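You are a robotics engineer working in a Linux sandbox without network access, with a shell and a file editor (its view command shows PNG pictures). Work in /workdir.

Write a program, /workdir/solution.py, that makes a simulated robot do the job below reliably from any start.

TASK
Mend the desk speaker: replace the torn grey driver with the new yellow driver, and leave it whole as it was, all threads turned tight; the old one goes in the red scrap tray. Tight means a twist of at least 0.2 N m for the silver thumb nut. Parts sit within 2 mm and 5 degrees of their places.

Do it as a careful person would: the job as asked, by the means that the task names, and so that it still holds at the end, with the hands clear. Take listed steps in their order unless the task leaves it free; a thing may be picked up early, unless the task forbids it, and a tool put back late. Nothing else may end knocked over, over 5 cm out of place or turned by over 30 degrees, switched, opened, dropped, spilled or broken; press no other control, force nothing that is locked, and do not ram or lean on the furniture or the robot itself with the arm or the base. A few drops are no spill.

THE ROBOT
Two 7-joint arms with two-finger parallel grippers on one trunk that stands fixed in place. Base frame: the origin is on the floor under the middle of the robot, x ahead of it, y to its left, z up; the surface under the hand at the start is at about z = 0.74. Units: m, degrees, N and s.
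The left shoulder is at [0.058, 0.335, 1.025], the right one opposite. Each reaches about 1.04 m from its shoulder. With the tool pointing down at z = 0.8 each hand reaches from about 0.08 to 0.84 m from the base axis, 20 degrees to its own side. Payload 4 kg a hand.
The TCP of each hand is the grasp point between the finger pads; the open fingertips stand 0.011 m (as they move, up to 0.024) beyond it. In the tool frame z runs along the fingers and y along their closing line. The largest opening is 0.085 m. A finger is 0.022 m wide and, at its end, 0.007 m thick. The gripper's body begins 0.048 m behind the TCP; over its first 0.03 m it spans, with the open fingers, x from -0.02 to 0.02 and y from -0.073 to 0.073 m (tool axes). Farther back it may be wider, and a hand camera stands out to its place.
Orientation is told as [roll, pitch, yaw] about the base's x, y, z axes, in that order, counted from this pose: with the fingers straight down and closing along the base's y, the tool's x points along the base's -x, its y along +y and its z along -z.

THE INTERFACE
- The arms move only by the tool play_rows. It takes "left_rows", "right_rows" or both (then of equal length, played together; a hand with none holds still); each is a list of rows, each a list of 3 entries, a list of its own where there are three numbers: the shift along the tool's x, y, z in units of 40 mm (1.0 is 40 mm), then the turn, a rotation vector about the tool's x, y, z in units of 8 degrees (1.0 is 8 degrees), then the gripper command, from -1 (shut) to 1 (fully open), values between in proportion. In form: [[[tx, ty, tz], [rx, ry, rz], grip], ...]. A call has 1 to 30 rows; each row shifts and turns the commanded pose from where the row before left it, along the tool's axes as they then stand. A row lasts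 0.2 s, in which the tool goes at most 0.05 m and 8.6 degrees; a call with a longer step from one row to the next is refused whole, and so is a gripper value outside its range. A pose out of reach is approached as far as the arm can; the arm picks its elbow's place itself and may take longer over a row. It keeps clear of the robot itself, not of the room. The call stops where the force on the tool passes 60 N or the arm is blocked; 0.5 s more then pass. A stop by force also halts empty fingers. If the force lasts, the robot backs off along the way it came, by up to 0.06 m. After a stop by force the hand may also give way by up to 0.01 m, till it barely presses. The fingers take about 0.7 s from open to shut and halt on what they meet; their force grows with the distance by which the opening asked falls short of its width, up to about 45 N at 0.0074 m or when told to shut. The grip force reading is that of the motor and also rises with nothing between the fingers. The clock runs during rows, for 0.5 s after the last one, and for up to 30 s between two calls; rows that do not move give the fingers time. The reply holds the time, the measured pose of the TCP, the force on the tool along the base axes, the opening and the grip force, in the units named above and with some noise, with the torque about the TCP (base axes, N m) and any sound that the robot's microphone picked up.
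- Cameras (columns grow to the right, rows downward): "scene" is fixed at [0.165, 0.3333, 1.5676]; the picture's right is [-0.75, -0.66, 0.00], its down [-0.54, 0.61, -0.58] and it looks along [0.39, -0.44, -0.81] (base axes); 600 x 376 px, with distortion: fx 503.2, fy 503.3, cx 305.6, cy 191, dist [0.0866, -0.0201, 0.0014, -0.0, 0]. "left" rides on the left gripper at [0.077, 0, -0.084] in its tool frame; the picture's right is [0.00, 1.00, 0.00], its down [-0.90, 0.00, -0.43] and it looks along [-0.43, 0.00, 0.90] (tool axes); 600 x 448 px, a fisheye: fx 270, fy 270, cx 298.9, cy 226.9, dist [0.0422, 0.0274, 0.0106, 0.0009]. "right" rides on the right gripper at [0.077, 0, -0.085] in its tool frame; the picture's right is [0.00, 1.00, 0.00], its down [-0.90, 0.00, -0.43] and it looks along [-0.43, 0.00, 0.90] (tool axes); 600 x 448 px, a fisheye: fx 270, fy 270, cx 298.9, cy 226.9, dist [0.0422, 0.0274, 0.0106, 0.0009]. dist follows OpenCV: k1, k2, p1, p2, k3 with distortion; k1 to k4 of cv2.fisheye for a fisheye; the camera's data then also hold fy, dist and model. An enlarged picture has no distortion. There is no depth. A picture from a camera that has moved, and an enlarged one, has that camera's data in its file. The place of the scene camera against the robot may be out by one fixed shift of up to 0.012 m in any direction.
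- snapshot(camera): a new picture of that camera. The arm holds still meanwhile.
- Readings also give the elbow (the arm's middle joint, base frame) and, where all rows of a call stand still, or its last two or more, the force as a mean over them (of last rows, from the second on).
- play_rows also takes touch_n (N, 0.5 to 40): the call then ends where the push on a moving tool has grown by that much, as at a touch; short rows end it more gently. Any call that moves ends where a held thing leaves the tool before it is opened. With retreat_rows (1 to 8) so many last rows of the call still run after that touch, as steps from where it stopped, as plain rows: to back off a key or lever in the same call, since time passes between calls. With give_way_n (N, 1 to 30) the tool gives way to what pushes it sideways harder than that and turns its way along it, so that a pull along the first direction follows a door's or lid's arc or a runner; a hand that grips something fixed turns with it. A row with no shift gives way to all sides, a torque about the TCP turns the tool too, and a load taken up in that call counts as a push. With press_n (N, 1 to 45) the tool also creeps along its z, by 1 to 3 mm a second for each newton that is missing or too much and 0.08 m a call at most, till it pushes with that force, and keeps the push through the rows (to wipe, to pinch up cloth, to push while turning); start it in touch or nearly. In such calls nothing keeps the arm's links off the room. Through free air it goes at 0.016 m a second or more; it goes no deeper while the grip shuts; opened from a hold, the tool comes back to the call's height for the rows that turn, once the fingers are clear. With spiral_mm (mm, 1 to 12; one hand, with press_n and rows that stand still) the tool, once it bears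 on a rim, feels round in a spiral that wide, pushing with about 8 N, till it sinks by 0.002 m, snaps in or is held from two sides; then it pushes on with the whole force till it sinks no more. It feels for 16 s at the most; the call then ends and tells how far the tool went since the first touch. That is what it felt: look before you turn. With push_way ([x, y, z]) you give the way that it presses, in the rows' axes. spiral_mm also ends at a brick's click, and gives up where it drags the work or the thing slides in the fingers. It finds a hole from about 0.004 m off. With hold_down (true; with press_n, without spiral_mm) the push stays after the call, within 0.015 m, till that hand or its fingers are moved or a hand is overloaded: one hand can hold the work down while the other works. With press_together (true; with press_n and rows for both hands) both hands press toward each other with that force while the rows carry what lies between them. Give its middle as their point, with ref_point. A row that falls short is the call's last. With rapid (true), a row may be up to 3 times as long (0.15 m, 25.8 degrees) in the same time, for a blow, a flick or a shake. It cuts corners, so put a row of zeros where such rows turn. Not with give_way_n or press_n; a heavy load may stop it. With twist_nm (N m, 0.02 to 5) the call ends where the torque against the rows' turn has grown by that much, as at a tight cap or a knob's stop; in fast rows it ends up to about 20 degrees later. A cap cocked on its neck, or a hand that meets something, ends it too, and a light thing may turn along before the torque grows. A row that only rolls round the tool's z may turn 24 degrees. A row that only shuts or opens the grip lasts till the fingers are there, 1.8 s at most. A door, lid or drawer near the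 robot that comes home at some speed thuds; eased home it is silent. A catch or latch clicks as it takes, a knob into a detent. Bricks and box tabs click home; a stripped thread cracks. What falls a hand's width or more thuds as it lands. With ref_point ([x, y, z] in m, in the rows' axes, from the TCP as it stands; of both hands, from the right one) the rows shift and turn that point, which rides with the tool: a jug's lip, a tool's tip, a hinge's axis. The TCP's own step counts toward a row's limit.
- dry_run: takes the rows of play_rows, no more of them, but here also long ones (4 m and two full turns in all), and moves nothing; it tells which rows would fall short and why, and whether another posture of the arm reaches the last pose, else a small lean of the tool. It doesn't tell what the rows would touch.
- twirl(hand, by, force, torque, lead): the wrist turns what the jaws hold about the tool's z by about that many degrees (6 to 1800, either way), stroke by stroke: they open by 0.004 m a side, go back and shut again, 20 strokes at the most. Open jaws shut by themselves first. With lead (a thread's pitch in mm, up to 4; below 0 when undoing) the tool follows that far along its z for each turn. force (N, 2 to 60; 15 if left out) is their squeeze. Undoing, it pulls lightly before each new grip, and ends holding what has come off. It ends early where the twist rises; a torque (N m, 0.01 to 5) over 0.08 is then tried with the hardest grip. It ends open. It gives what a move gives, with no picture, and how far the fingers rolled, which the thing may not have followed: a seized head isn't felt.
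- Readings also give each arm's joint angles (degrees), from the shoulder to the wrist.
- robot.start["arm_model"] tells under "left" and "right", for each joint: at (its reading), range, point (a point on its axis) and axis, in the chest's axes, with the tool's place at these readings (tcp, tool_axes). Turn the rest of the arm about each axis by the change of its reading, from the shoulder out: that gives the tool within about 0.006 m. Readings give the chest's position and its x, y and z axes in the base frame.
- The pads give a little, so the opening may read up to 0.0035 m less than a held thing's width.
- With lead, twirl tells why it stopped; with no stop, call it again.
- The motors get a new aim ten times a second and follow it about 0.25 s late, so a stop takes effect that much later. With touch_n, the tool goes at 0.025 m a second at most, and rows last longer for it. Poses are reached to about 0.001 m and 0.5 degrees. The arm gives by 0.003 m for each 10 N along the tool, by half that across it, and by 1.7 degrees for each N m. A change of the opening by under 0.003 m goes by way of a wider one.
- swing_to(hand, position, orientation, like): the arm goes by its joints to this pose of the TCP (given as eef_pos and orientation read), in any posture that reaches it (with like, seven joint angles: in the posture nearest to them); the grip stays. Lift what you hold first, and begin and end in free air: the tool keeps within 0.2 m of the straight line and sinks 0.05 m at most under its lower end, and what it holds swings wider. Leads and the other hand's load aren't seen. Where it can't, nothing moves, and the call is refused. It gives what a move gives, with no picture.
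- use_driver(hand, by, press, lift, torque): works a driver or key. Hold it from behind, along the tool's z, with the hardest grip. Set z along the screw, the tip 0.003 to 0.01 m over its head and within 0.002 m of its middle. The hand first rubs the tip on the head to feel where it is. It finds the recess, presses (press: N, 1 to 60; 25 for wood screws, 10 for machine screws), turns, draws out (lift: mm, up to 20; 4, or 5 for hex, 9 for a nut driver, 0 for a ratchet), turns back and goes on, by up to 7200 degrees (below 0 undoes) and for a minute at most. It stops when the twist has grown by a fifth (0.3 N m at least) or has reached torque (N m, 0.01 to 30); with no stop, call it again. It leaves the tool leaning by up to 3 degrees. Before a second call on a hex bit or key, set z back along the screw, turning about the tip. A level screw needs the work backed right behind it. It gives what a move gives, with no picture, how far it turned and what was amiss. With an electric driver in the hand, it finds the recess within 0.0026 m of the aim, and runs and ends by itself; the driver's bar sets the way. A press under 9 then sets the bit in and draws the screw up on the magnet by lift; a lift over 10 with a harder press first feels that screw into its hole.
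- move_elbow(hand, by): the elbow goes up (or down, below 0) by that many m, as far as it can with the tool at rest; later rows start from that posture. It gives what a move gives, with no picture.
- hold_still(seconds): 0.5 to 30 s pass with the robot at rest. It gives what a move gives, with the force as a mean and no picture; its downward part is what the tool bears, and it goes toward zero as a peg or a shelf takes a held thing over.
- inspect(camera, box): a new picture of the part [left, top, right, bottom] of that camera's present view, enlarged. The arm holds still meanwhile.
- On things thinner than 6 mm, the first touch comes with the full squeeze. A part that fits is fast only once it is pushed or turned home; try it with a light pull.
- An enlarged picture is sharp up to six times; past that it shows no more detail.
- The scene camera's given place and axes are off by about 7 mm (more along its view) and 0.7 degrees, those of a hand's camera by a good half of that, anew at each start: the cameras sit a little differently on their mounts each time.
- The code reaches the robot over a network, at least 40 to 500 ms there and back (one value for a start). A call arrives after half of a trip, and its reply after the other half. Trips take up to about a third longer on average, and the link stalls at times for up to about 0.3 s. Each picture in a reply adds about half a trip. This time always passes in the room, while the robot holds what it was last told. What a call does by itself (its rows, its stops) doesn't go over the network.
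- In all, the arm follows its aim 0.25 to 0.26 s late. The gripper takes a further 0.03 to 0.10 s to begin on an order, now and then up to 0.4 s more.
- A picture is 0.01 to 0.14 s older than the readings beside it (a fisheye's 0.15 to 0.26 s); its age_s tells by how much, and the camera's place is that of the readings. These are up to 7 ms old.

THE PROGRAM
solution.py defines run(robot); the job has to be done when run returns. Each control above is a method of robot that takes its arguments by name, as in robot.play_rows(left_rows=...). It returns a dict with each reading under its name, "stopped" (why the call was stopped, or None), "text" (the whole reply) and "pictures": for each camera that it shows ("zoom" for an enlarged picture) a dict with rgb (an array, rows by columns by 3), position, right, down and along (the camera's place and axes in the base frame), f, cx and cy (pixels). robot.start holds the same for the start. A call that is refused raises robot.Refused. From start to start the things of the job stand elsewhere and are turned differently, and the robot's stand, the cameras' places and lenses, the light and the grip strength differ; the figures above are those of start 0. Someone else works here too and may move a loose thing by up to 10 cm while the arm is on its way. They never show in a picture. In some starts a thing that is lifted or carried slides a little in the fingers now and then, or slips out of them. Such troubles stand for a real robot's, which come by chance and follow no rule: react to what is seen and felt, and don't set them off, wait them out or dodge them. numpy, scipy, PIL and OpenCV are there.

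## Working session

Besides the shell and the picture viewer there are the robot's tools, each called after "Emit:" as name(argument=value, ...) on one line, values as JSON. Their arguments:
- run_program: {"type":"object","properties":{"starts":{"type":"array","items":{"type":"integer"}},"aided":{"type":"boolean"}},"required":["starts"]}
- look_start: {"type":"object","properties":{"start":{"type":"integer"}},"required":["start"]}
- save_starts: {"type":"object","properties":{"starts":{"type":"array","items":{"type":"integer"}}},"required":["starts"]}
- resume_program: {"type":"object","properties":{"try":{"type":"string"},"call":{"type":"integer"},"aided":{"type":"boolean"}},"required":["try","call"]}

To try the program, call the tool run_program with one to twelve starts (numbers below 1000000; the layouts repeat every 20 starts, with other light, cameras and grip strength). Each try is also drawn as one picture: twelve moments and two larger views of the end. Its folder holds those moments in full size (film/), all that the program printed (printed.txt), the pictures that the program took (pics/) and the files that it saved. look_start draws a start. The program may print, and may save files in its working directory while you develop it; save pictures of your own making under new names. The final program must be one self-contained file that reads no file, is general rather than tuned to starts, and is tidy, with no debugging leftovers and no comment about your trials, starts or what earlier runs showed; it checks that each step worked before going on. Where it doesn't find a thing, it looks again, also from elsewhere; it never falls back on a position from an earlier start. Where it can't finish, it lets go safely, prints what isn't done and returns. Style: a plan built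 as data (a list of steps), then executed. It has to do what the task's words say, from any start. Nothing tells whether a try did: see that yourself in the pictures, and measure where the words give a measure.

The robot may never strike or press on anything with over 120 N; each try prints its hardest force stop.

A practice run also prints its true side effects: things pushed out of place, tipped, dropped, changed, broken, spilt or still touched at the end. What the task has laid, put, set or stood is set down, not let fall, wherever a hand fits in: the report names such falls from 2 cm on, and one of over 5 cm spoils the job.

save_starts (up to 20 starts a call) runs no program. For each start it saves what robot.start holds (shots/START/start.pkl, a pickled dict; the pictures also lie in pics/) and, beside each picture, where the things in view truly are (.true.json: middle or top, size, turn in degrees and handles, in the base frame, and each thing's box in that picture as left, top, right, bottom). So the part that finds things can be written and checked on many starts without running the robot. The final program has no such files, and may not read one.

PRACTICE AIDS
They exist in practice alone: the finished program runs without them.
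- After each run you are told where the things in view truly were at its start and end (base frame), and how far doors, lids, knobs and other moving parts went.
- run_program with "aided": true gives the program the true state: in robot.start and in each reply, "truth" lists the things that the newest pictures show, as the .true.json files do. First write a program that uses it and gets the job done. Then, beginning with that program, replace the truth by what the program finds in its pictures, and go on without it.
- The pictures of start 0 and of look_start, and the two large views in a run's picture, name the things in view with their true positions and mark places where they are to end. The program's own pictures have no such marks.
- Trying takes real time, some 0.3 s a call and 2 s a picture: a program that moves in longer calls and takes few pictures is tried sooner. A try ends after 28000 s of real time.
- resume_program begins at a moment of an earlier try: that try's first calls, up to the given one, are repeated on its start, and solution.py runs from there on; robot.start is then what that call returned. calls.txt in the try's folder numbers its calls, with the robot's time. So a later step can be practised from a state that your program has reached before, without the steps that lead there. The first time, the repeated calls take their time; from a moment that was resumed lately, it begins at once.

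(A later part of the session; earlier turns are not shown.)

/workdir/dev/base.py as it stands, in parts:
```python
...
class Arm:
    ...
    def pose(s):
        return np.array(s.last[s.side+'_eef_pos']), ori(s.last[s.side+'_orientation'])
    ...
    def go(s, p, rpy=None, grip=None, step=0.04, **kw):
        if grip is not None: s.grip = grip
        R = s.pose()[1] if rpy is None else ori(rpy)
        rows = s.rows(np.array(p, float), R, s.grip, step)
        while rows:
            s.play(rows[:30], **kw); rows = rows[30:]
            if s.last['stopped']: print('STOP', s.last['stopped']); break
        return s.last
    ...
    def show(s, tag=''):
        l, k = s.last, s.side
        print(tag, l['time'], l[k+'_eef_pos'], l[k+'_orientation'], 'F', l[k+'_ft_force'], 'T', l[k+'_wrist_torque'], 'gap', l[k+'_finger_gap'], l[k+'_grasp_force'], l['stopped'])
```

Emit:
run_program(starts=[0], aided=true)

```text
start 0: the program ran to its end; ended at 20 s after 17 calls; force stops 0; side effects: none; picture: runs/002_start0/film.png
truly, at the start (base frame, m): wooden speaker cabinet middle [0.513, -0.054, 0.796], turned -93.0 degrees; new yellow driver middle [0.542, -0.27, 0.758], turned -107.0 degrees; black clamp plate middle [0.514, -0.03, 0.82], turned -93.0 degrees; silver grille middle [0.514, -0.03, 0.826], turned -93.0 degrees; red rubber washer middle [0.516, 0.017, 0.835], turned -93.0 degrees; red rubber washer middle [0.511, -0.077, 0.835], turned -93.0 degrees; silver thumb nut middle [0.516, 0.017, 0.847], turned -93.0 degrees; silver thumb nut middle [0.511, -0.077, 0.847], turned -93.0 degrees; torn grey driver middle [0.514, -0.03, 0.8], turned -93.0 degrees; scrap top [0.61, 0.205, 0.744], turned -90.0 degrees; red scrap tray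 middle [0.61, 0.205, 0.755], turned -90.0 degrees; desk speaker leaflet middle [0.716, -0.103, 0.873], turned -89.0 degrees; red silicone pad middle [0.425, 0.405, 0.744], turned 0.0 degrees; press plate middle [0.595, 0.415, 0.757], turned -90.0 degrees; yellow buffer middle [0.442, 0.55, 0.746], turned -90.0 degrees; black thumb nut middle [0.382, 0.539, 0.747], turned -90.0 degrees
truly, at the end (base frame, m): wooden speaker cabinet middle [0.513, -0.054, 0.796], turned -93.0 degrees; new yellow driver middle [0.542, -0.27, 0.758], turned -107.0 degrees; black clamp plate middle [0.514, -0.03, 0.82], turned -93.0 degrees; silver grille middle [0.514, -0.03, 0.826], turned -93.0 degrees; red rubber washer middle [0.516, 0.017, 0.835], turned -93.0 degrees; red rubber washer middle [0.511, -0.077, 0.835], turned -93.0 degrees; silver thumb nut middle [0.516, 0.017, 0.847], turned -93.0 degrees; silver thumb nut middle [0.511, -0.077, 0.847], turned -93.0 degrees; torn grey driver middle [0.514, -0.03, 0.8], turned -93.0 degrees; scrap top [0.61, 0.205, 0.744], turned -90.0 degrees; desk speaker leaflet middle [0.716, -0.103, 0.873], turned -89.0 degrees; red silicone pad middle [0.425, 0.405, 0.744], turned 0.0 degrees; press plate middle [0.595, 0.415, 0.757], turned -90.0 degrees; black thumb nut middle [0.382, 0.539, 0.747], turned -90.0 degrees; yellow buffer middle [0.442, 0.55, 0.746], turned -90.0 degrees; red scrap tray middle [0.61, 0.205, 0.755], turned -90.0 degrees
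name': 'scrap', 'top': [0.61, 0.205, 0.744], 'size': [0.114, 0.114], 'yaw': -90.0}, {'name': 'red scrap tray', 'centre': [0.61, 0.205, 0.755], 'size': [0.12, 0.12, 0.03], 'yaw': -90.0, 'tilt': 0, 'foot_top_z': [0.74, 0.77]}, {'name': 'desk speaker leaflet', 'centre': [0.716, -0.103, 0.873], 'size': [0.42, 0.193, 0.265], 'yaw': -89.0, 'tilt': 0, 'foot_top_z': [0.74, 1.005]}, {'name': 'red silicone pad', 'centre': [0.425, 0.405, 0.744], 'size': [0.056, 0.104, 0.008], 'yaw': 0.0, 'tilt': 0, 'foot_top_z': [0.74, 0.748]}, {'name': 'press plate', 'centre': [0.595, 0.415, 0.757], 'size': [0.13, 0.14, 0.034], 'yaw': -90.0, 'tilt': 0, 'foot_top_z': [0.74, 0.774]}, {'name': 'yellow buffer', 'centre': [0.442, 0.55, 0.746], 'size': [0.02, 0.02, 0.012], 'yaw': -90.0, 'tilt': 0, 'foot_top_z': [0.74, 0.752]}, {'name': 'black thumb nut', 'centre': [0.382, 0.539, 0.747], 'size': [0.028, 0.028, 0.014], 'yaw': -90.0, 'tilt': 0, 'foot_top_z': [0.74, 0.754]}]
time: 1.6
left_eef_pos: [0.4514, 0.3502, 1.099]
left_orientation: [-0.1, -0.1, 0.0]
left_ft_force: [0.2, -0.3, 0.3]
left_wrist_torque: [0.01, 0.02, 0.0]
left_finger_gap: 0.0851
left_grasp_force: 0.2
left_joint angles: [-52.6, 28.3, -80.0, 83.2, 27.8, 91.2, 154.6]
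left_elbow: [0.172, 0.4918, 1.396]
right_eef_pos: [0.4965, -0.2213, 1.0513]
right_orientation: [0.0, 0.0, 0.0]
right_ft_force: [0.1, -0.2, -1.3]
right_wrist_torque: [-0.01, 0.01, 0.02]
right_finger_gap: 0.0852
right_grasp_force: 0.0
right_joint angles: [-20.5, 29.2, -56.6, 80.2, 24.2, 83.3, 144.5]
right_elbow: [0.2445, -0.4094, 1.3978]
left joints allow a turn about the tool's z of: [50.0, -360.0]
chest position: [0.0002, -0.0002, 1.0249]
chest axes: [[1.0, 0.0001, 0.0], [-0.0001, 1.0, 0.0], [0.0, 0.0, 1.0]] dict_keys(['stopped', 'text', 'time', 'left_eef_pos', 'left_orientation', 'left_ft_force', 'left_wrist_torque', 'left_finger_gap', 'left_grasp_force', 'left_joint angles', 'left_elbow', 'right_eef_pos', 'right_orientation', 'right_ft_force', 'right_wrist_torque', 'right_finger_gap', 'right_grasp_force', 'right_joint angles', 'right_elbow', "left joints allow a turn about the tool's z of", 'chest position', 'chest axes', 'truth', 'pictures']) dict_keys([])
taken
1.72 times; it has an f, cx and cy of its own
{'position': array([ 0.4161, -0.0994,  1.065 ]), 'right': array([6.e-04, 1.e+00, 7.e-04]), 'down': array([ 0.6325, -0.001 ,  0.7746]), 'along': array([ 7.746e-01, -1.000e-04, -6.325e-01]), 'f': 465.0, 'cx': 597.8, 'cy': 305.0, 'age_s': 0.191} (600, 600, 3)
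```

```bash
cd /workdir; ls runs/002_start0 runs/002_start0/pics; head -c 300 runs/002_start0/printed.txt; cat runs/002_start0/calls.txt | cut -c1-200
```

```text
runs/002_start0:
calls.txt
film
film.png
pics
printed.txt
solution.py

runs/002_start0/pics:
000_left.json
000_left.png
000_right.json
000_right.png
000_scene.json
000_scene.png
003_right.json
003_right.png
004_zoom.json
004_zoom.png
005_zoom.json
005_zoom.png
008_right.json
008_right.png
009_zoom.json
009_zoom.png
011_right.json
011_right.png
012_zoom.json
012_zoom.png
017_right.json
017_right.png
018_zoom.json
018_zoom.png
/workdir/runs/002_start0 True
[{'name': 'wooden speaker cabinet', 'centre': [0.513, -0.054, 0.796], 'size': [0.2, 0.11, 0.112], 'yaw': -93.0, 'tilt': 0, 'foot_top_z': [0.74, 0.852]}, {'name': 'new yellow driver', 'centre': [0.542, -0.27, 0.758], 'size': [0.056, 0.056, 0.036], 'yaw': -107.0, 'tilt': 1 1.6 s play_rows
2 3.3 s play_rows
3 3.5 s snapshot
4 3.8 s inspect
5 4.1 s inspect
6 5.6 s play_rows
7 5.8 s snapshot
8 6.0 s inspect
9 8.2 s play_rows
10 8.4 s snapshot
11 8.7 s inspect
12 10.1 s play_rows
13 12.0 s play_rows
14 15.4 s play_rows
15 15.6 s snapshot
16 15.8 s inspect
17 19.4 s play_rows
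```

```bash
cd /workdir; cat > dev/mont.py <<'EOF'
import sys
from PIL import Image, ImageDraw
import os
def mont(files, out='/tmp/m.png', cols=3, W=600, H=None):
    ims=[Image.open(f).convert('RGB') for f in files]
    ims=[im.resize((W,int(im.height*W/im.width)),Image.LANCZOS) if im.width!=W else im for im in ims]
    H=H or max(i.height for i in ims)
    rows=(len(ims)+cols-1)//cols
    m=Image.new('RGB',(W*min(cols,len(ims)),H*rows))
    for i,im in enumerate(ims):
        ImageDraw.Draw(im).text((3,3),'/'.join(files[i].split('/')[-3:]),fill=(0,255,0))
        m.paste(im,((i%cols)*W,(i//cols)*H))
    m.save(out)
if __name__=='__main__':
    a=sys.argv[1:]; cols=3; W=600
    while a[0].startswith('-'):
        if a[0]=='-c': cols=int(a[1])
        if a[0]=='-w': W=int(a[1])
        a=a[2:]
    mont(a,cols=cols,W=W)
EOF
cd runs/002_start0/pics; python3 /workdir/dev/mont.py 003_right.png 005_zoom.png 008_right.png 009_zoom.png 012_zoom.png 018_zoom.png
```

```text
(no output)
```

View /tmp/m.png

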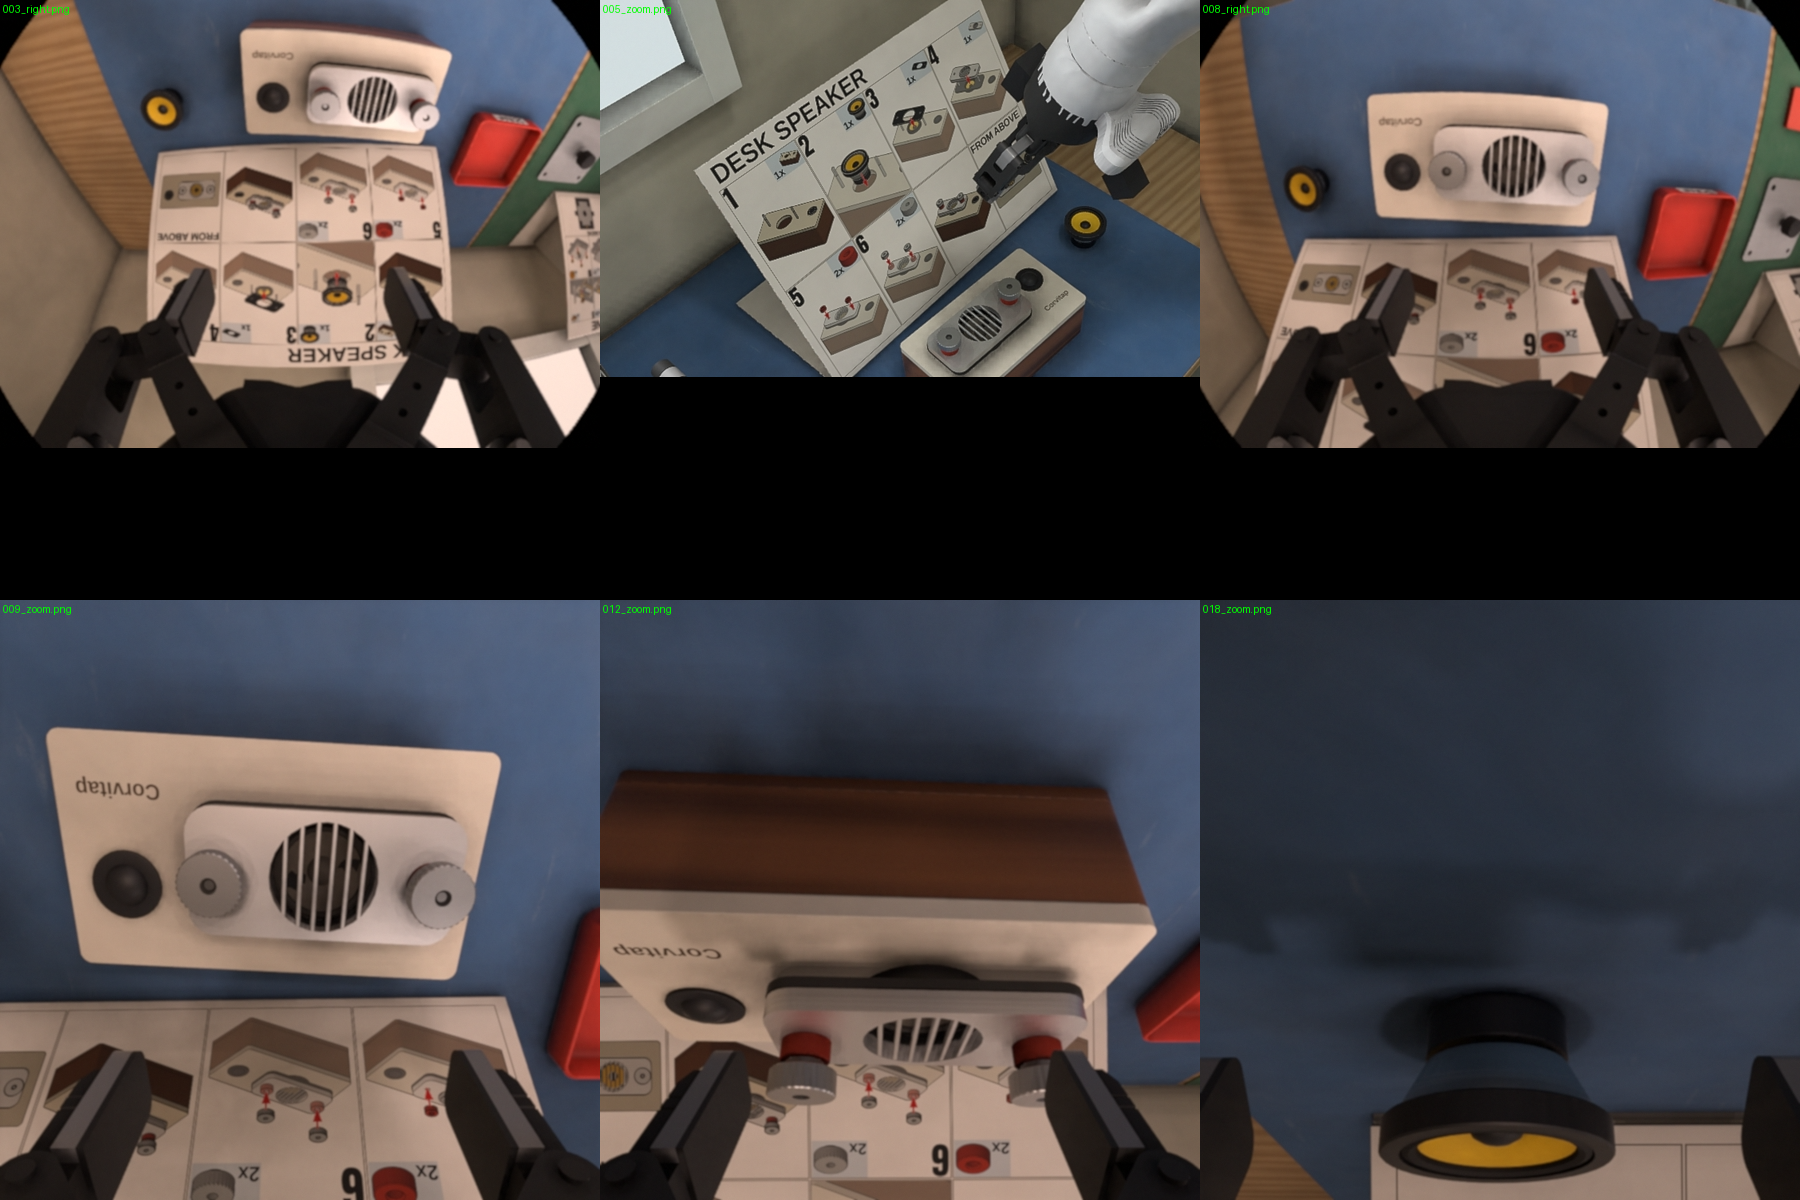

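```bash
cd /workdir; cat dev/base.py > solution.py; cat >> solution.py <<'EOF'
def run(robot):
    a = Arm(robot, 'right'); b = Arm(robot,'left')
    r=b.go([0.45,0.35,1.1],[0,0,0])
    a.go([0.45,-0.35,1.1],[0,0,0])
    for box in ([160,90,240,170],[200,60,280,140],[240,20,320,100],[190,170,270,250],[270,90,350,170]):
        robot.inspect(camera='scene', box=box)
    n=np.array([0.5113,-0.077])
    a.go([*n,0.90],[0,0,-3],grip=0.0)
    a.show('above')
    a.go([*n,0.852],[0,0,-3],grip=0.0,step=0.015); a.show('at')
    robot.inspect(camera='right', box=[200,180,400,380])
    r=robot.twirl(hand='right', by=-1800, force=15, torque=1.0, lead=-1.5); a.last=r
    print(r['text'])
    robot.inspect(camera='right', box=[200,180,400,380])
EOF
```

```text
(no output)
```

Emit:
run_program(starts=[0], aided=true)

```text
start 0: the program ran to its end; ended at 80 s after 12 calls; force stops 0; side effects: none; picture: runs/003_start0/film.png
truly, at the start (base frame, m): wooden speaker cabinet middle [0.513, -0.054, 0.796], turned -93.0 degrees; new yellow driver middle [0.542, -0.27, 0.758], turned -107.0 degrees; black clamp plate middle [0.514, -0.03, 0.82], turned -93.0 degrees; silver grille middle [0.514, -0.03, 0.826], turned -93.0 degrees; red rubber washer middle [0.516, 0.017, 0.835], turned -93.0 degrees; red rubber washer middle [0.511, -0.077, 0.835], turned -93.0 degrees; silver thumb nut middle [0.516, 0.017, 0.847], turned -93.0 degrees; silver thumb nut middle [0.511, -0.077, 0.847], turned -93.0 degrees; torn grey driver middle [0.514, -0.03, 0.8], turned -93.0 degrees; scrap top [0.61, 0.205, 0.744], turned -90.0 degrees; red scrap tray middle [0.61, 0.205, 0.755], turned -90.0 degrees; desk speaker leaflet middle [0.716, -0.103, 0.873],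 turned -89.0 degrees; red silicone pad middle [0.425, 0.405, 0.744], turned 0.0 degrees; press plate middle [0.595, 0.415, 0.757], turned -90.0 degrees; yellow buffer middle [0.442, 0.55, 0.746], turned -90.0 degrees; black thumb nut middle [0.382, 0.539, 0.747], turned -90.0 degrees
truly, at the end (base frame, m): wooden speaker cabinet middle [0.513, -0.054, 0.796], turned -93.0 degrees; new yellow driver middle [0.542, -0.27, 0.758], turned -107.0 degrees; black clamp plate middle [0.514, -0.031, 0.82], turned -93.0 degrees; silver grille middle [0.514, -0.031, 0.827], turned -93.0 degrees; red rubber washer middle [0.516, 0.017, 0.835], turned -93.0 degrees; red rubber washer middle [0.512, -0.078, 0.836], turned -89.0 degrees; silver thumb nut middle [0.516, 0.017, 0.847], turned -93.0 degrees; silver thumb nut middle [0.511, -0.077, 0.849], turned -58.0 degrees; torn grey driver middle [0.514, -0.03, 0.8], turned -93.0 degrees; scrap top [0.61, 0.205, 0.744], turned -90.0 degrees; desk speaker leaflet middle [0.716, -0.103, 0.873], turned -89.0 degrees; red scrap tray middle [0.61, 0.205, 0.755], turned -90.0 degrees; red silicone pad middle [0.425, 0.405, 0.744], turned 0.0 degrees; press plate middle [0.595, 0.415, 0.757], turned -90.0 degrees; black thumb nut middle [0.382, 0.539, 0.747], turned -90.0 degrees; yellow buffer middle [0.442, 0.55, 0.746], turned -90.0 degrees
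above 7.2 [0.5126, -0.078, 0.8988] [0.0, 0.1, -2.9] F [-0.3, -0.7, 0.5] T [-0.02, -0.04, -0.03] gap 0.0419 0.1 None
at 8.7 [0.5097, -0.0761, 0.8517] [0.1, 0.1, -2.9] F [0.2, 1.7, 0.7] T [0.09, -0.03, -0.05] gap 0.0422 0.8 None
time: 80.0
left_eef_pos: [0.4513, 0.3498, 1.0986]
left_orientation: [0.0, 0.0, 0.0]
left_ft_force: [-0.7, -0.8, -0.9]
left_mean force: [-0.02, 0.01, -0.11]
left_wrist_torque: [0.05, 0.0, 0.02]
left_finger_gap: 0.0851
left_grasp_force: 0.1
left_joint angles: [-52.4, 28.4, -79.9, 83.1, 27.9, 91.2, 154.5]
left_elbow: [0.1708, 0.4905, 1.3999]
right_eef_pos: [0.5113, -0.0774, 0.8578]
right_orientation: [0.2, -0.4, 47.1]
right_ft_force: [0.7, 0.1, 0.9]
right_mean force: [-0.11, 0.21, 0.13]
right_wrist_torque: [0.01, 0.0, 0.01]
right_finger_gap: 0.0388
right_grasp_force: 0.1
right_joint angles: [-0.3, 51.4, -55.0, 86.5, 44.5, 65.4, 163.7]
right_elbow: [0.3844, -0.3394, 1.294]
chest position: [0.0002, -0.0002, 1.0249]
chest axes: [[1.0, 0.0, 0.0], [0.0, 1.0, 0.0], [0.0, 0.0, 1.0]]
fingers rolled: -770.0
strokes: 5
```

```bash
cd /workdir/runs/003_start0/pics; python3 /workdir/dev/mont.py *zoom.png; cat ../calls.txt
```

```text
1 1.6 s play_rows
2 3.2 s play_rows
3 3.4 s inspect
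4 3.7 s inspect
5 4.0 s inspect
6 4.2 s inspect
7 4.5 s inspect
8 7.2 s play_rows
9 8.7 s play_rows
10 8.8 s inspect
11 80.0 s twirl
12 80.1 s inspect
```

View /tmp/m.png

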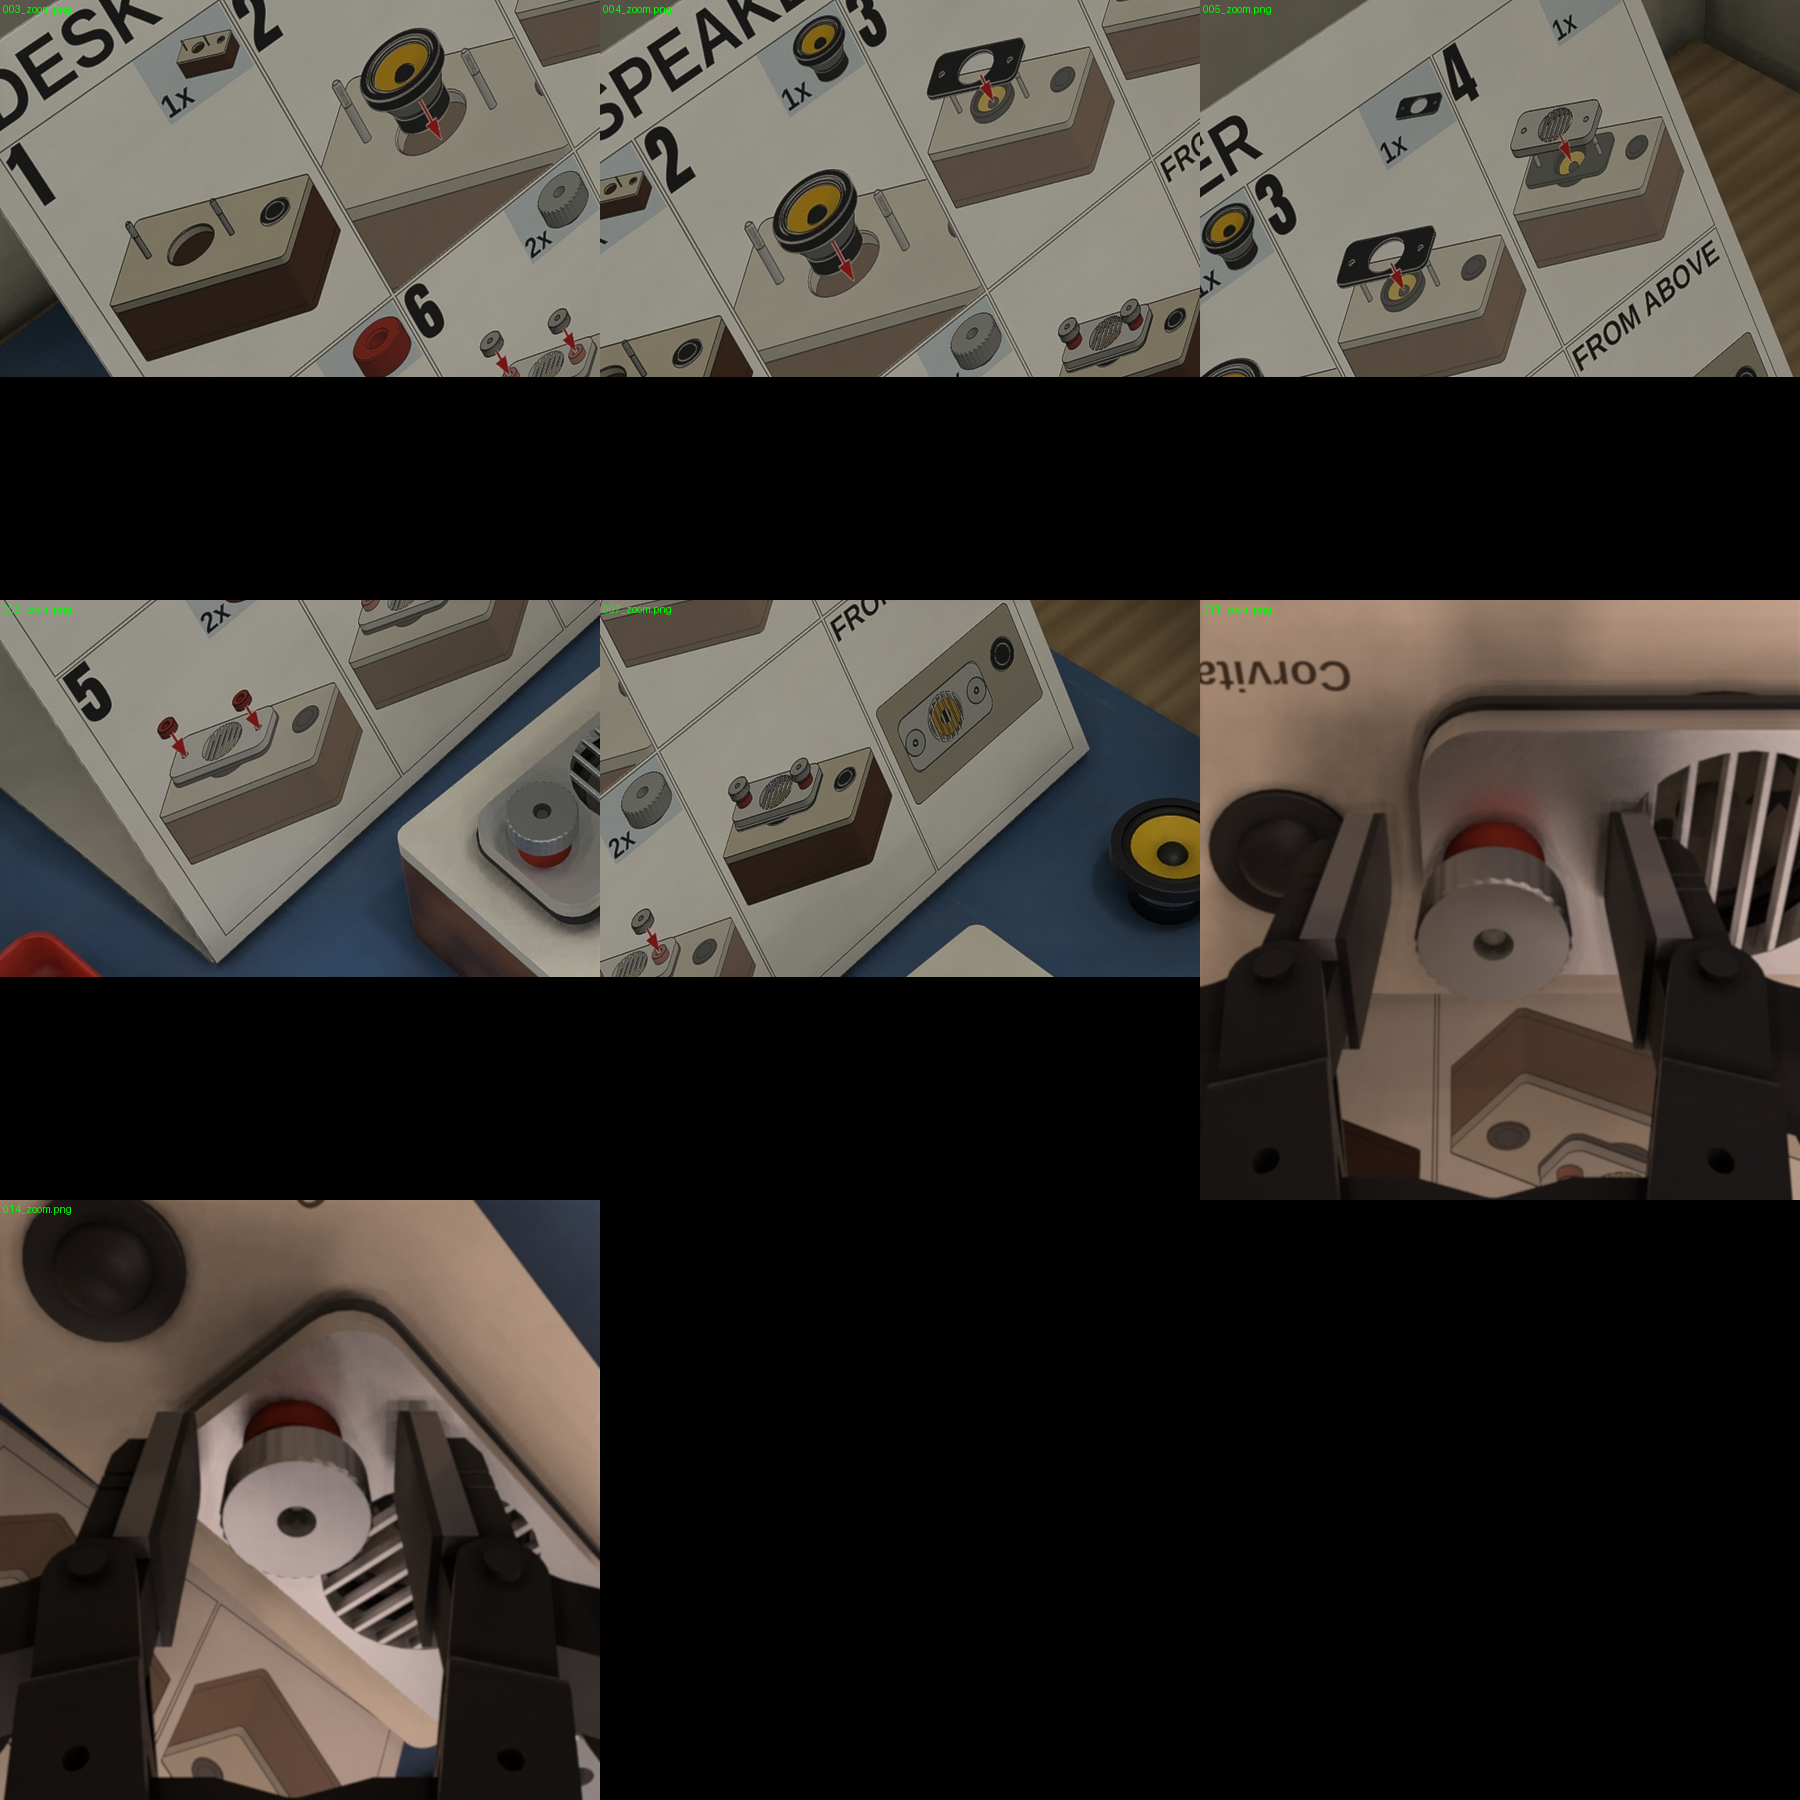

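```bash
cd /workdir; cat dev/base.py > solution.py; cat >> solution.py <<'EOF'
def run(robot):
    a = Arm(robot, 'right'); b = Arm(robot,'left')
    T={t['name']:t for t in robot.start['truth']}
    c=np.array(T['wooden speaker cabinet']['centre'])
    b.go([0.45,0.35,1.1],[0,0,0])
    a.go([c[0]+0.2,c[1]-0.03,1.06],[0,15,0])
    r=robot.snapshot(camera='right'); print([t for t in r['truth'] if 'yellow dr' in t['name']])
    robot.inspect(camera='right', box=[150,50,450,300])
    a.go([c[0]+0.08,c[1]-0.2,1.0],[0,0,0])
    a.go([c[0]+0.08,c[1]-0.17,0.85],[0,-40,80])
    r=robot.snapshot(camera='right'); print([t for t in r['truth'] if 'yellow dr' in t['name']])
    robot.inspect(camera='right', box=[150,50,450,300])
    a.go([c[0]+0.08,c[1]-0.2,1.0],[0,0,0])
EOF
```

```text
(no output)
```

Emit:
run_program(starts=[7,8,10], aided=true)

```text
start 7: the program ran to its end; ended at 13 s after 9 calls; force stops 0; side effects: none; picture: runs/004_start7/film.png
truly, at the start (base frame, m): wooden speaker cabinet middle [0.409, -0.09, 0.796], turned -100.0 degrees; new yellow driver middle [0.48, -0.182, 0.758], turned -77.0 degrees; black clamp plate middle [0.413, -0.066, 0.82], turned -100.0 degrees; silver grille middle [0.413, -0.066, 0.826], turned -100.0 degrees; red rubber washer middle [0.422, -0.02, 0.835], turned -100.0 degrees; red rubber washer middle [0.405, -0.113, 0.835], turned -100.0 degrees; silver thumb nut middle [0.422, -0.02, 0.847], turned -100.0 degrees; silver thumb nut middle [0.405, -0.113, 0.847], turned -100.0 degrees; torn grey driver middle [0.413, -0.066, 0.8], turned -100.0 degrees; scrap top [0.431, 0.127, 0.744], turned 103.0 degrees; red scrap tray middle [0.431, 0.127, 0.755], turned 103.0 degrees; desk speaker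 leaflet middle [0.686, -0.084, 0.873], turned -101.0 degrees
truly, at the end (base frame, m): wooden speaker cabinet middle [0.409, -0.09, 0.796], turned -100.0 degrees; new yellow driver middle [0.48, -0.182, 0.758], turned -77.0 degrees; black clamp plate middle [0.413, -0.066, 0.82], turned -100.0 degrees; silver grille middle [0.413, -0.066, 0.826], turned -100.0 degrees; red rubber washer middle [0.422, -0.02, 0.835], turned -100.0 degrees; red rubber washer middle [0.405, -0.113, 0.835], turned -100.0 degrees; silver thumb nut middle [0.422, -0.02, 0.847], turned -100.0 degrees; silver thumb nut middle [0.405, -0.113, 0.847], turned -100.0 degrees; torn grey driver middle [0.413, -0.066, 0.8], turned -100.0 degrees; scrap top [0.431, 0.127, 0.744], turned 103.0 degrees; desk speaker leaflet middle [0.686, -0.084, 0.873], turned -101.0 degrees; red silicone pad middle [0.375, 0.455, 0.744], turned 0.0 degrees; press plate middle [0.545, 0.465, 0.757], turned -90.0 degrees; red scrap tray middle [0.431, 0.127, 0.755], turned 103.0 degrees; yellow buffer middle [0.392, 0.6, 0.746], turned -90.0 degrees; black thumb nut middle [0.332, 0.589, 0.747], turned -90.0 degrees
[{'name': 'new yellow driver', 'centre': [0.48, -0.182, 0.758], 'size': [0.056, 0.056, 0.036], 'yaw': -77.0, 'tilt': 0, 'foot_top_z': [0.74, 0.776]}]
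STOP stopped in row 4 (right hand): the arm was blocked (upper arm on something outside); the commanded pose is now the measured one
[{'name': 'new yellow driver', 'centre': [0.48, -0.182, 0.758], 'size': [0.056, 0.056, 0.036], 'yaw': -77.0, 'tilt': 0, 'foot_top_z': [0.74, 0.776]}]

start 8: the program ran to its end; ended at 13 s after 9 calls; force stops 0; side effects: none; picture: runs/004_start8/film.png
truly, at the start (base frame, m): wooden speaker cabinet middle [0.43, -0.16, 0.796], turned -23.0 degrees; black clamp plate middle [0.408, -0.15, 0.82], turned -23.0 degrees; silver grille middle [0.408, -0.15, 0.826], turned -23.0 degrees; red rubber washer middle [0.365, -0.132, 0.835], turned -23.0 degrees; red rubber washer middle [0.452, -0.169, 0.835], turned -23.0 degrees; silver thumb nut middle [0.365, -0.132, 0.847], turned -23.0 degrees; silver thumb nut middle [0.452, -0.169, 0.847], turned -23.0 degrees; torn grey driver middle [0.408, -0.15, 0.8], turned -23.0 degrees; scrap top [0.423, 0.092, 0.744], turned -76.0 degrees; red scrap tray middle [0.423, 0.092, 0.755], turned -76.0 degrees; desk speaker leaflet middle [0.693, -0.075, 0.873], turned -89.0 degrees
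truly, at the end (base frame, m): wooden speaker cabinet middle [0.43, -0.16, 0.796], turned -23.0 degrees; black clamp plate middle [0.408, -0.15, 0.82], turned -23.0 degrees; silver grille middle [0.408, -0.15, 0.826], turned -23.0 degrees; red rubber washer middle [0.365, -0.132, 0.835], turned -23.0 degrees; red rubber washer middle [0.452, -0.169, 0.835], turned -23.0 degrees; silver thumb nut middle [0.365, -0.132, 0.847], turned -23.0 degrees; silver thumb nut middle [0.452, -0.169, 0.847], turned -23.0 degrees; torn grey driver middle [0.408, -0.15, 0.8], turned -23.0 degrees; scrap top [0.423, 0.092, 0.744], turned -76.0 degrees; red silicone pad middle [0.375, 0.455, 0.744], turned 0.0 degrees; desk speaker leaflet middle [0.693, -0.075, 0.873], turned -89.0 degrees; press plate middle [0.545, 0.465, 0.757], turned -90.0 degrees; yellow buffer middle [0.392, 0.6, 0.746], turned -90.0 degrees; red scrap tray middle [0.423, 0.092, 0.755], turned -76.0 degrees; black thumb nut middle [0.332, 0.589, 0.747], turned -90.0 degrees
[]
STOP stopped in row 9 (right hand): the arm was blocked; the commanded pose is now the measured one
[]

start 10: the program ran to its end; ended at 14 s after 9 calls; force stops 0; side effects: none; picture: runs/004_start10/film.png
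truly, at the start (base frame, m): wooden speaker cabinet middle [0.5, -0.313, 0.812], turned -21.0 degrees; new yellow driver middle [0.605, -0.333, 0.763], turned -79.0 degrees; black clamp plate middle [0.475, -0.303, 0.832], turned -22.0 degrees; silver grille middle [0.475, -0.302, 0.838], turned -22.0 degrees; red rubber washer middle [0.43, -0.286, 0.839], turned -20.0 degrees; red rubber washer middle [0.516, -0.319, 0.855], turned -21.0 degrees; silver thumb nut middle [0.427, -0.285, 0.85], turned -21.0 degrees; silver thumb nut middle [0.514, -0.318, 0.866], turned -21.0 degrees; torn grey driver middle [0.477, -0.305, 0.812], turned -25.0 degrees; scrap top [0.517, -0.132, 0.744], turned 27.0 degrees; red scrap tray middle [0.517, -0.132, 0.755], turned 27.0 degrees; desk speaker leaflet middle [0.786, -0.224, 0.873], turned -88.0 degrees
truly, at the end (base frame, m): wooden speaker cabinet middle [0.482, -0.302, 0.81], turned -18.0 degrees; new yellow driver middle [0.586, -0.317, 0.759], turned -77.0 degrees; black clamp plate middle [0.457, -0.295, 0.83], turned -18.0 degrees; silver grille middle [0.456, -0.294, 0.837], turned -18.0 degrees; red rubber washer middle [0.411, -0.279, 0.839], turned -15.0 degrees; red rubber washer middle [0.499, -0.307, 0.853], turned -18.0 degrees; silver thumb nut middle [0.408, -0.278, 0.85], turned -18.0 degrees; silver thumb nut middle [0.497, -0.307, 0.864], turned -17.0 degrees; torn grey driver middle [0.46, -0.294, 0.811], turned -27.0 degrees; scrap top [0.517, -0.132, 0.744], turned 27.0 degrees; yellow buffer middle [0.442, 0.4, 0.746], turned -90.0 degrees; black thumb nut middle [0.382, 0.389, 0.747], turned -90.0 degrees; yellow buffer middle [0.442, 0.455, 0.746], turned -90.0 degrees; red silicone pad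 middle [0.425, 0.255, 0.744], turned 0.0 degrees; black thumb nut middle [0.382, 0.451, 0.747], turned -90.0 degrees; press plate middle [0.595, 0.265, 0.757], turned -90.0 degrees
[{'name': 'new yellow driver', 'centre': [0.597, -0.325, 0.759], 'size': [0.056, 0.056, 0.036], 'yaw': -78.0, 'tilt': 5, 'foot_top_z': [0.738, 0.78]}]
STOP stopped in row 12 (right hand): the arm was blocked; the commanded pose is now the measured one
[{'name': 'new yellow driver', 'centre': [0.591, -0.32, 0.763], 'size': [0.056, 0.056, 0.036], 'yaw': -77.0, 'tilt': 7, 'foot_top_z': [0.74, 0.786]}]
```

```bash
cd /workdir/runs; ls; python3 /workdir/dev/mont.py -c 3 00[456]*/pics/*zoom.png
```

```text
002_start0
003_start0
004_start10
004_start7
004_start8
```

View /tmp/m.png

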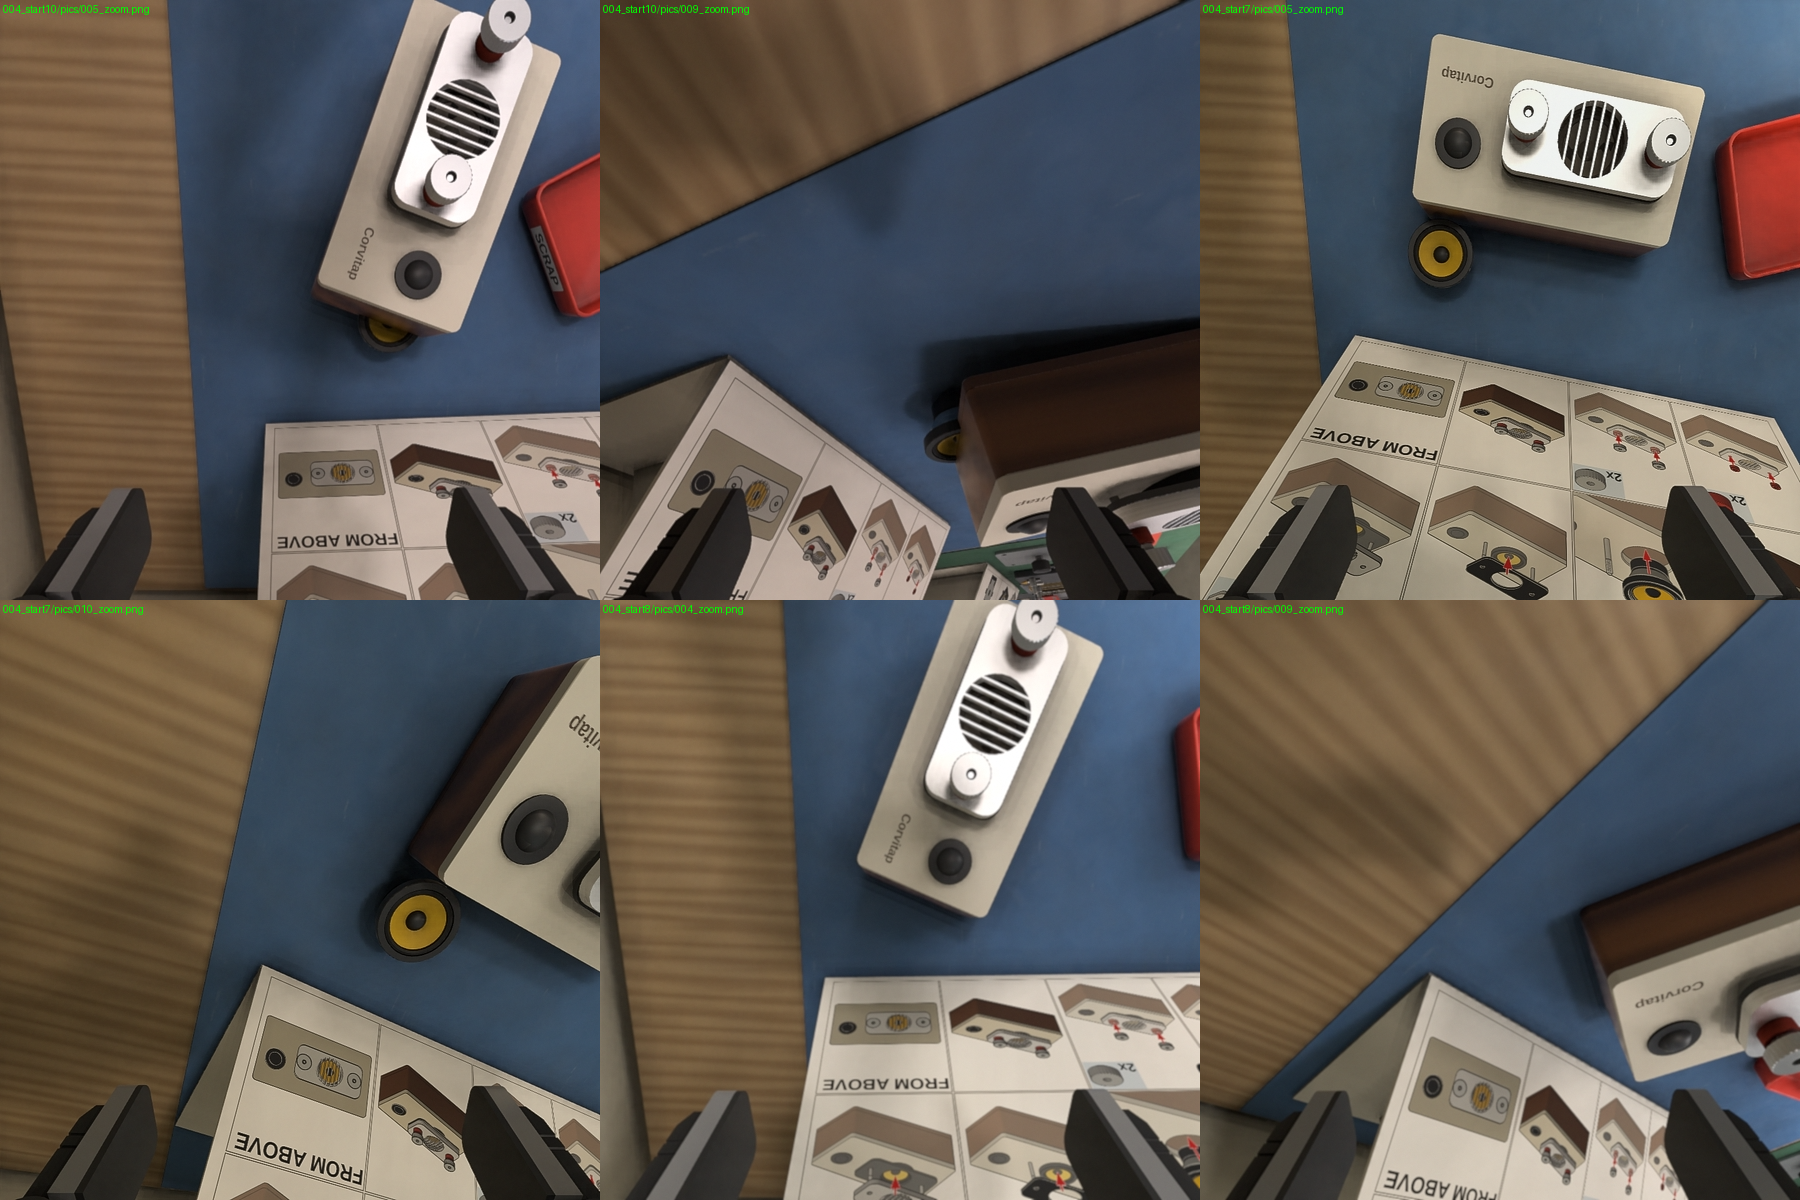

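```bash
cd /workdir; cat dev/base.py > solution.py; cat >> solution.py <<'EOF'
def tr(r,*names):
    for t in r.get('truth',[]):
        if any(n in t['name'] for n in names) and 'centre' in t: print('    ',t['name'],t['centre'],t['yaw'],t['tilt'])
def run(robot):
    a = Arm(robot, 'right'); b = Arm(robot,'left')
    p,_=a.pose()
    a.go([p[0],p[1],0.857],[0,0,0],grip=0.0)
    for i in range(4):
        r=robot.twirl(hand='right', by=-1800, force=15, torque=1.0, lead=-1.0); a.last=r
        print(r['text'].split('chest axes')[1]); a.show()
        r=robot.inspect(camera='right', box=[200,180,400,380]); tr(r,'silver thumb')
        if a.last['right_finger_gap']<0.03: break
EOF
```

```text
(no output)
```

Emit:
resume_program(try="runs/003_start0", call=12, aided=true)

```text
start 0: the program ran to its end; ended at 218 s after 5 calls; force stops 0; side effects: sp nut1 is still touched; picture: runs/005_start0/film.png
truly, at the start (base frame, m): wooden speaker cabinet middle [0.513, -0.054, 0.796], turned -93.0 degrees; new yellow driver middle [0.542, -0.27, 0.758], turned -107.0 degrees; black clamp plate middle [0.514, -0.03, 0.82], turned -93.0 degrees; silver grille middle [0.514, -0.03, 0.826], turned -93.0 degrees; red rubber washer middle [0.516, 0.017, 0.835], turned -93.0 degrees; red rubber washer middle [0.511, -0.077, 0.835], turned -93.0 degrees; silver thumb nut middle [0.516, 0.017, 0.847], turned -93.0 degrees; silver thumb nut middle [0.511, -0.077, 0.847], turned -93.0 degrees; torn grey driver middle [0.514, -0.03, 0.8], turned -93.0 degrees; scrap top [0.61, 0.205, 0.744], turned -90.0 degrees; red scrap tray middle [0.61, 0.205, 0.755], turned -90.0 degrees; desk speaker leaflet middle [0.716, -0.103, 0.873], turned -89.0 degrees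; red silicone pad middle [0.425, 0.405, 0.744], turned 0.0 degrees; press plate middle [0.595, 0.415, 0.757], turned -90.0 degrees; yellow buffer middle [0.442, 0.55, 0.746], turned -90.0 degrees; black thumb nut middle [0.382, 0.539, 0.747], turned -90.0 degrees
truly, at the end (base frame, m): wooden speaker cabinet middle [0.513, -0.054, 0.796], turned -93.0 degrees; new yellow driver middle [0.542, -0.27, 0.758], turned -107.0 degrees; black clamp plate middle [0.514, -0.031, 0.82], turned -92.0 degrees; silver grille middle [0.514, -0.031, 0.827], turned -92.0 degrees; red rubber washer middle [0.517, 0.017, 0.835], turned -93.0 degrees; red rubber washer middle [0.513, -0.077, 0.836], turned -86.0 degrees; silver thumb nut middle [0.517, 0.017, 0.847], turned -93.0 degrees; silver thumb nut middle [0.512, -0.077, 0.858], turned -8.0 degrees; torn grey driver middle [0.514, -0.03, 0.8], turned -93.0 degrees; scrap top [0.61, 0.205, 0.744], turned -90.0 degrees; desk speaker leaflet middle [0.716, -0.103, 0.873], turned -89.0 degrees; red scrap tray middle [0.61, 0.205, 0.755], turned -90.0 degrees; red silicone pad middle [0.425, 0.405, 0.744], turned 0.0 degrees; press plate middle [0.595, 0.415, 0.757], turned -90.0 degrees; black thumb nut middle [0.382, 0.539, 0.747], turned -90.0 degrees; yellow buffer middle [0.442, 0.55, 0.746], turned -90.0 degrees
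: [[1.0, 0.0, 0.0], [0.0, 1.0, 0.0], [0.0, 0.0, 1.0]]
fingers rolled: -770.0
strokes: 5
 150.7 [0.5112, -0.0775, 0.859] [0.3, 0.2, 49.9] F [-0.5, 0.5, 0.3] T [0.01, 0.03, 0.02] gap 0.0383 0.1 None
     silver thumb nut [0.517, 0.017, 0.847] -93.0 0
     silver thumb nut [0.512, -0.077, 0.851] -9.0 0
: [[1.0, 0.0, 0.0], [0.0, 1.0, 0.0], [0.0, 0.0, 1.0]]
fingers rolled: -720.0
strokes: 5
stopped: it has come off its thread and is still held
 217.5 [0.5124, -0.0772, 0.8663] [-0.6, 0.2, 49.8] F [0.8, 0.0, 0.1] T [-0.04, 0.03, 0.0] gap 0.0259 44.6 it has come off its thread and is still held
     silver thumb nut [0.517, 0.017, 0.847] -93.0 0
     silver thumb nut [0.512, -0.077, 0.858] -8.0 0
```

```bash
cd /workdir/runs; ls
```

```text
002_start0
003_start0
004_start10
004_start7
004_start8
005_start0
```

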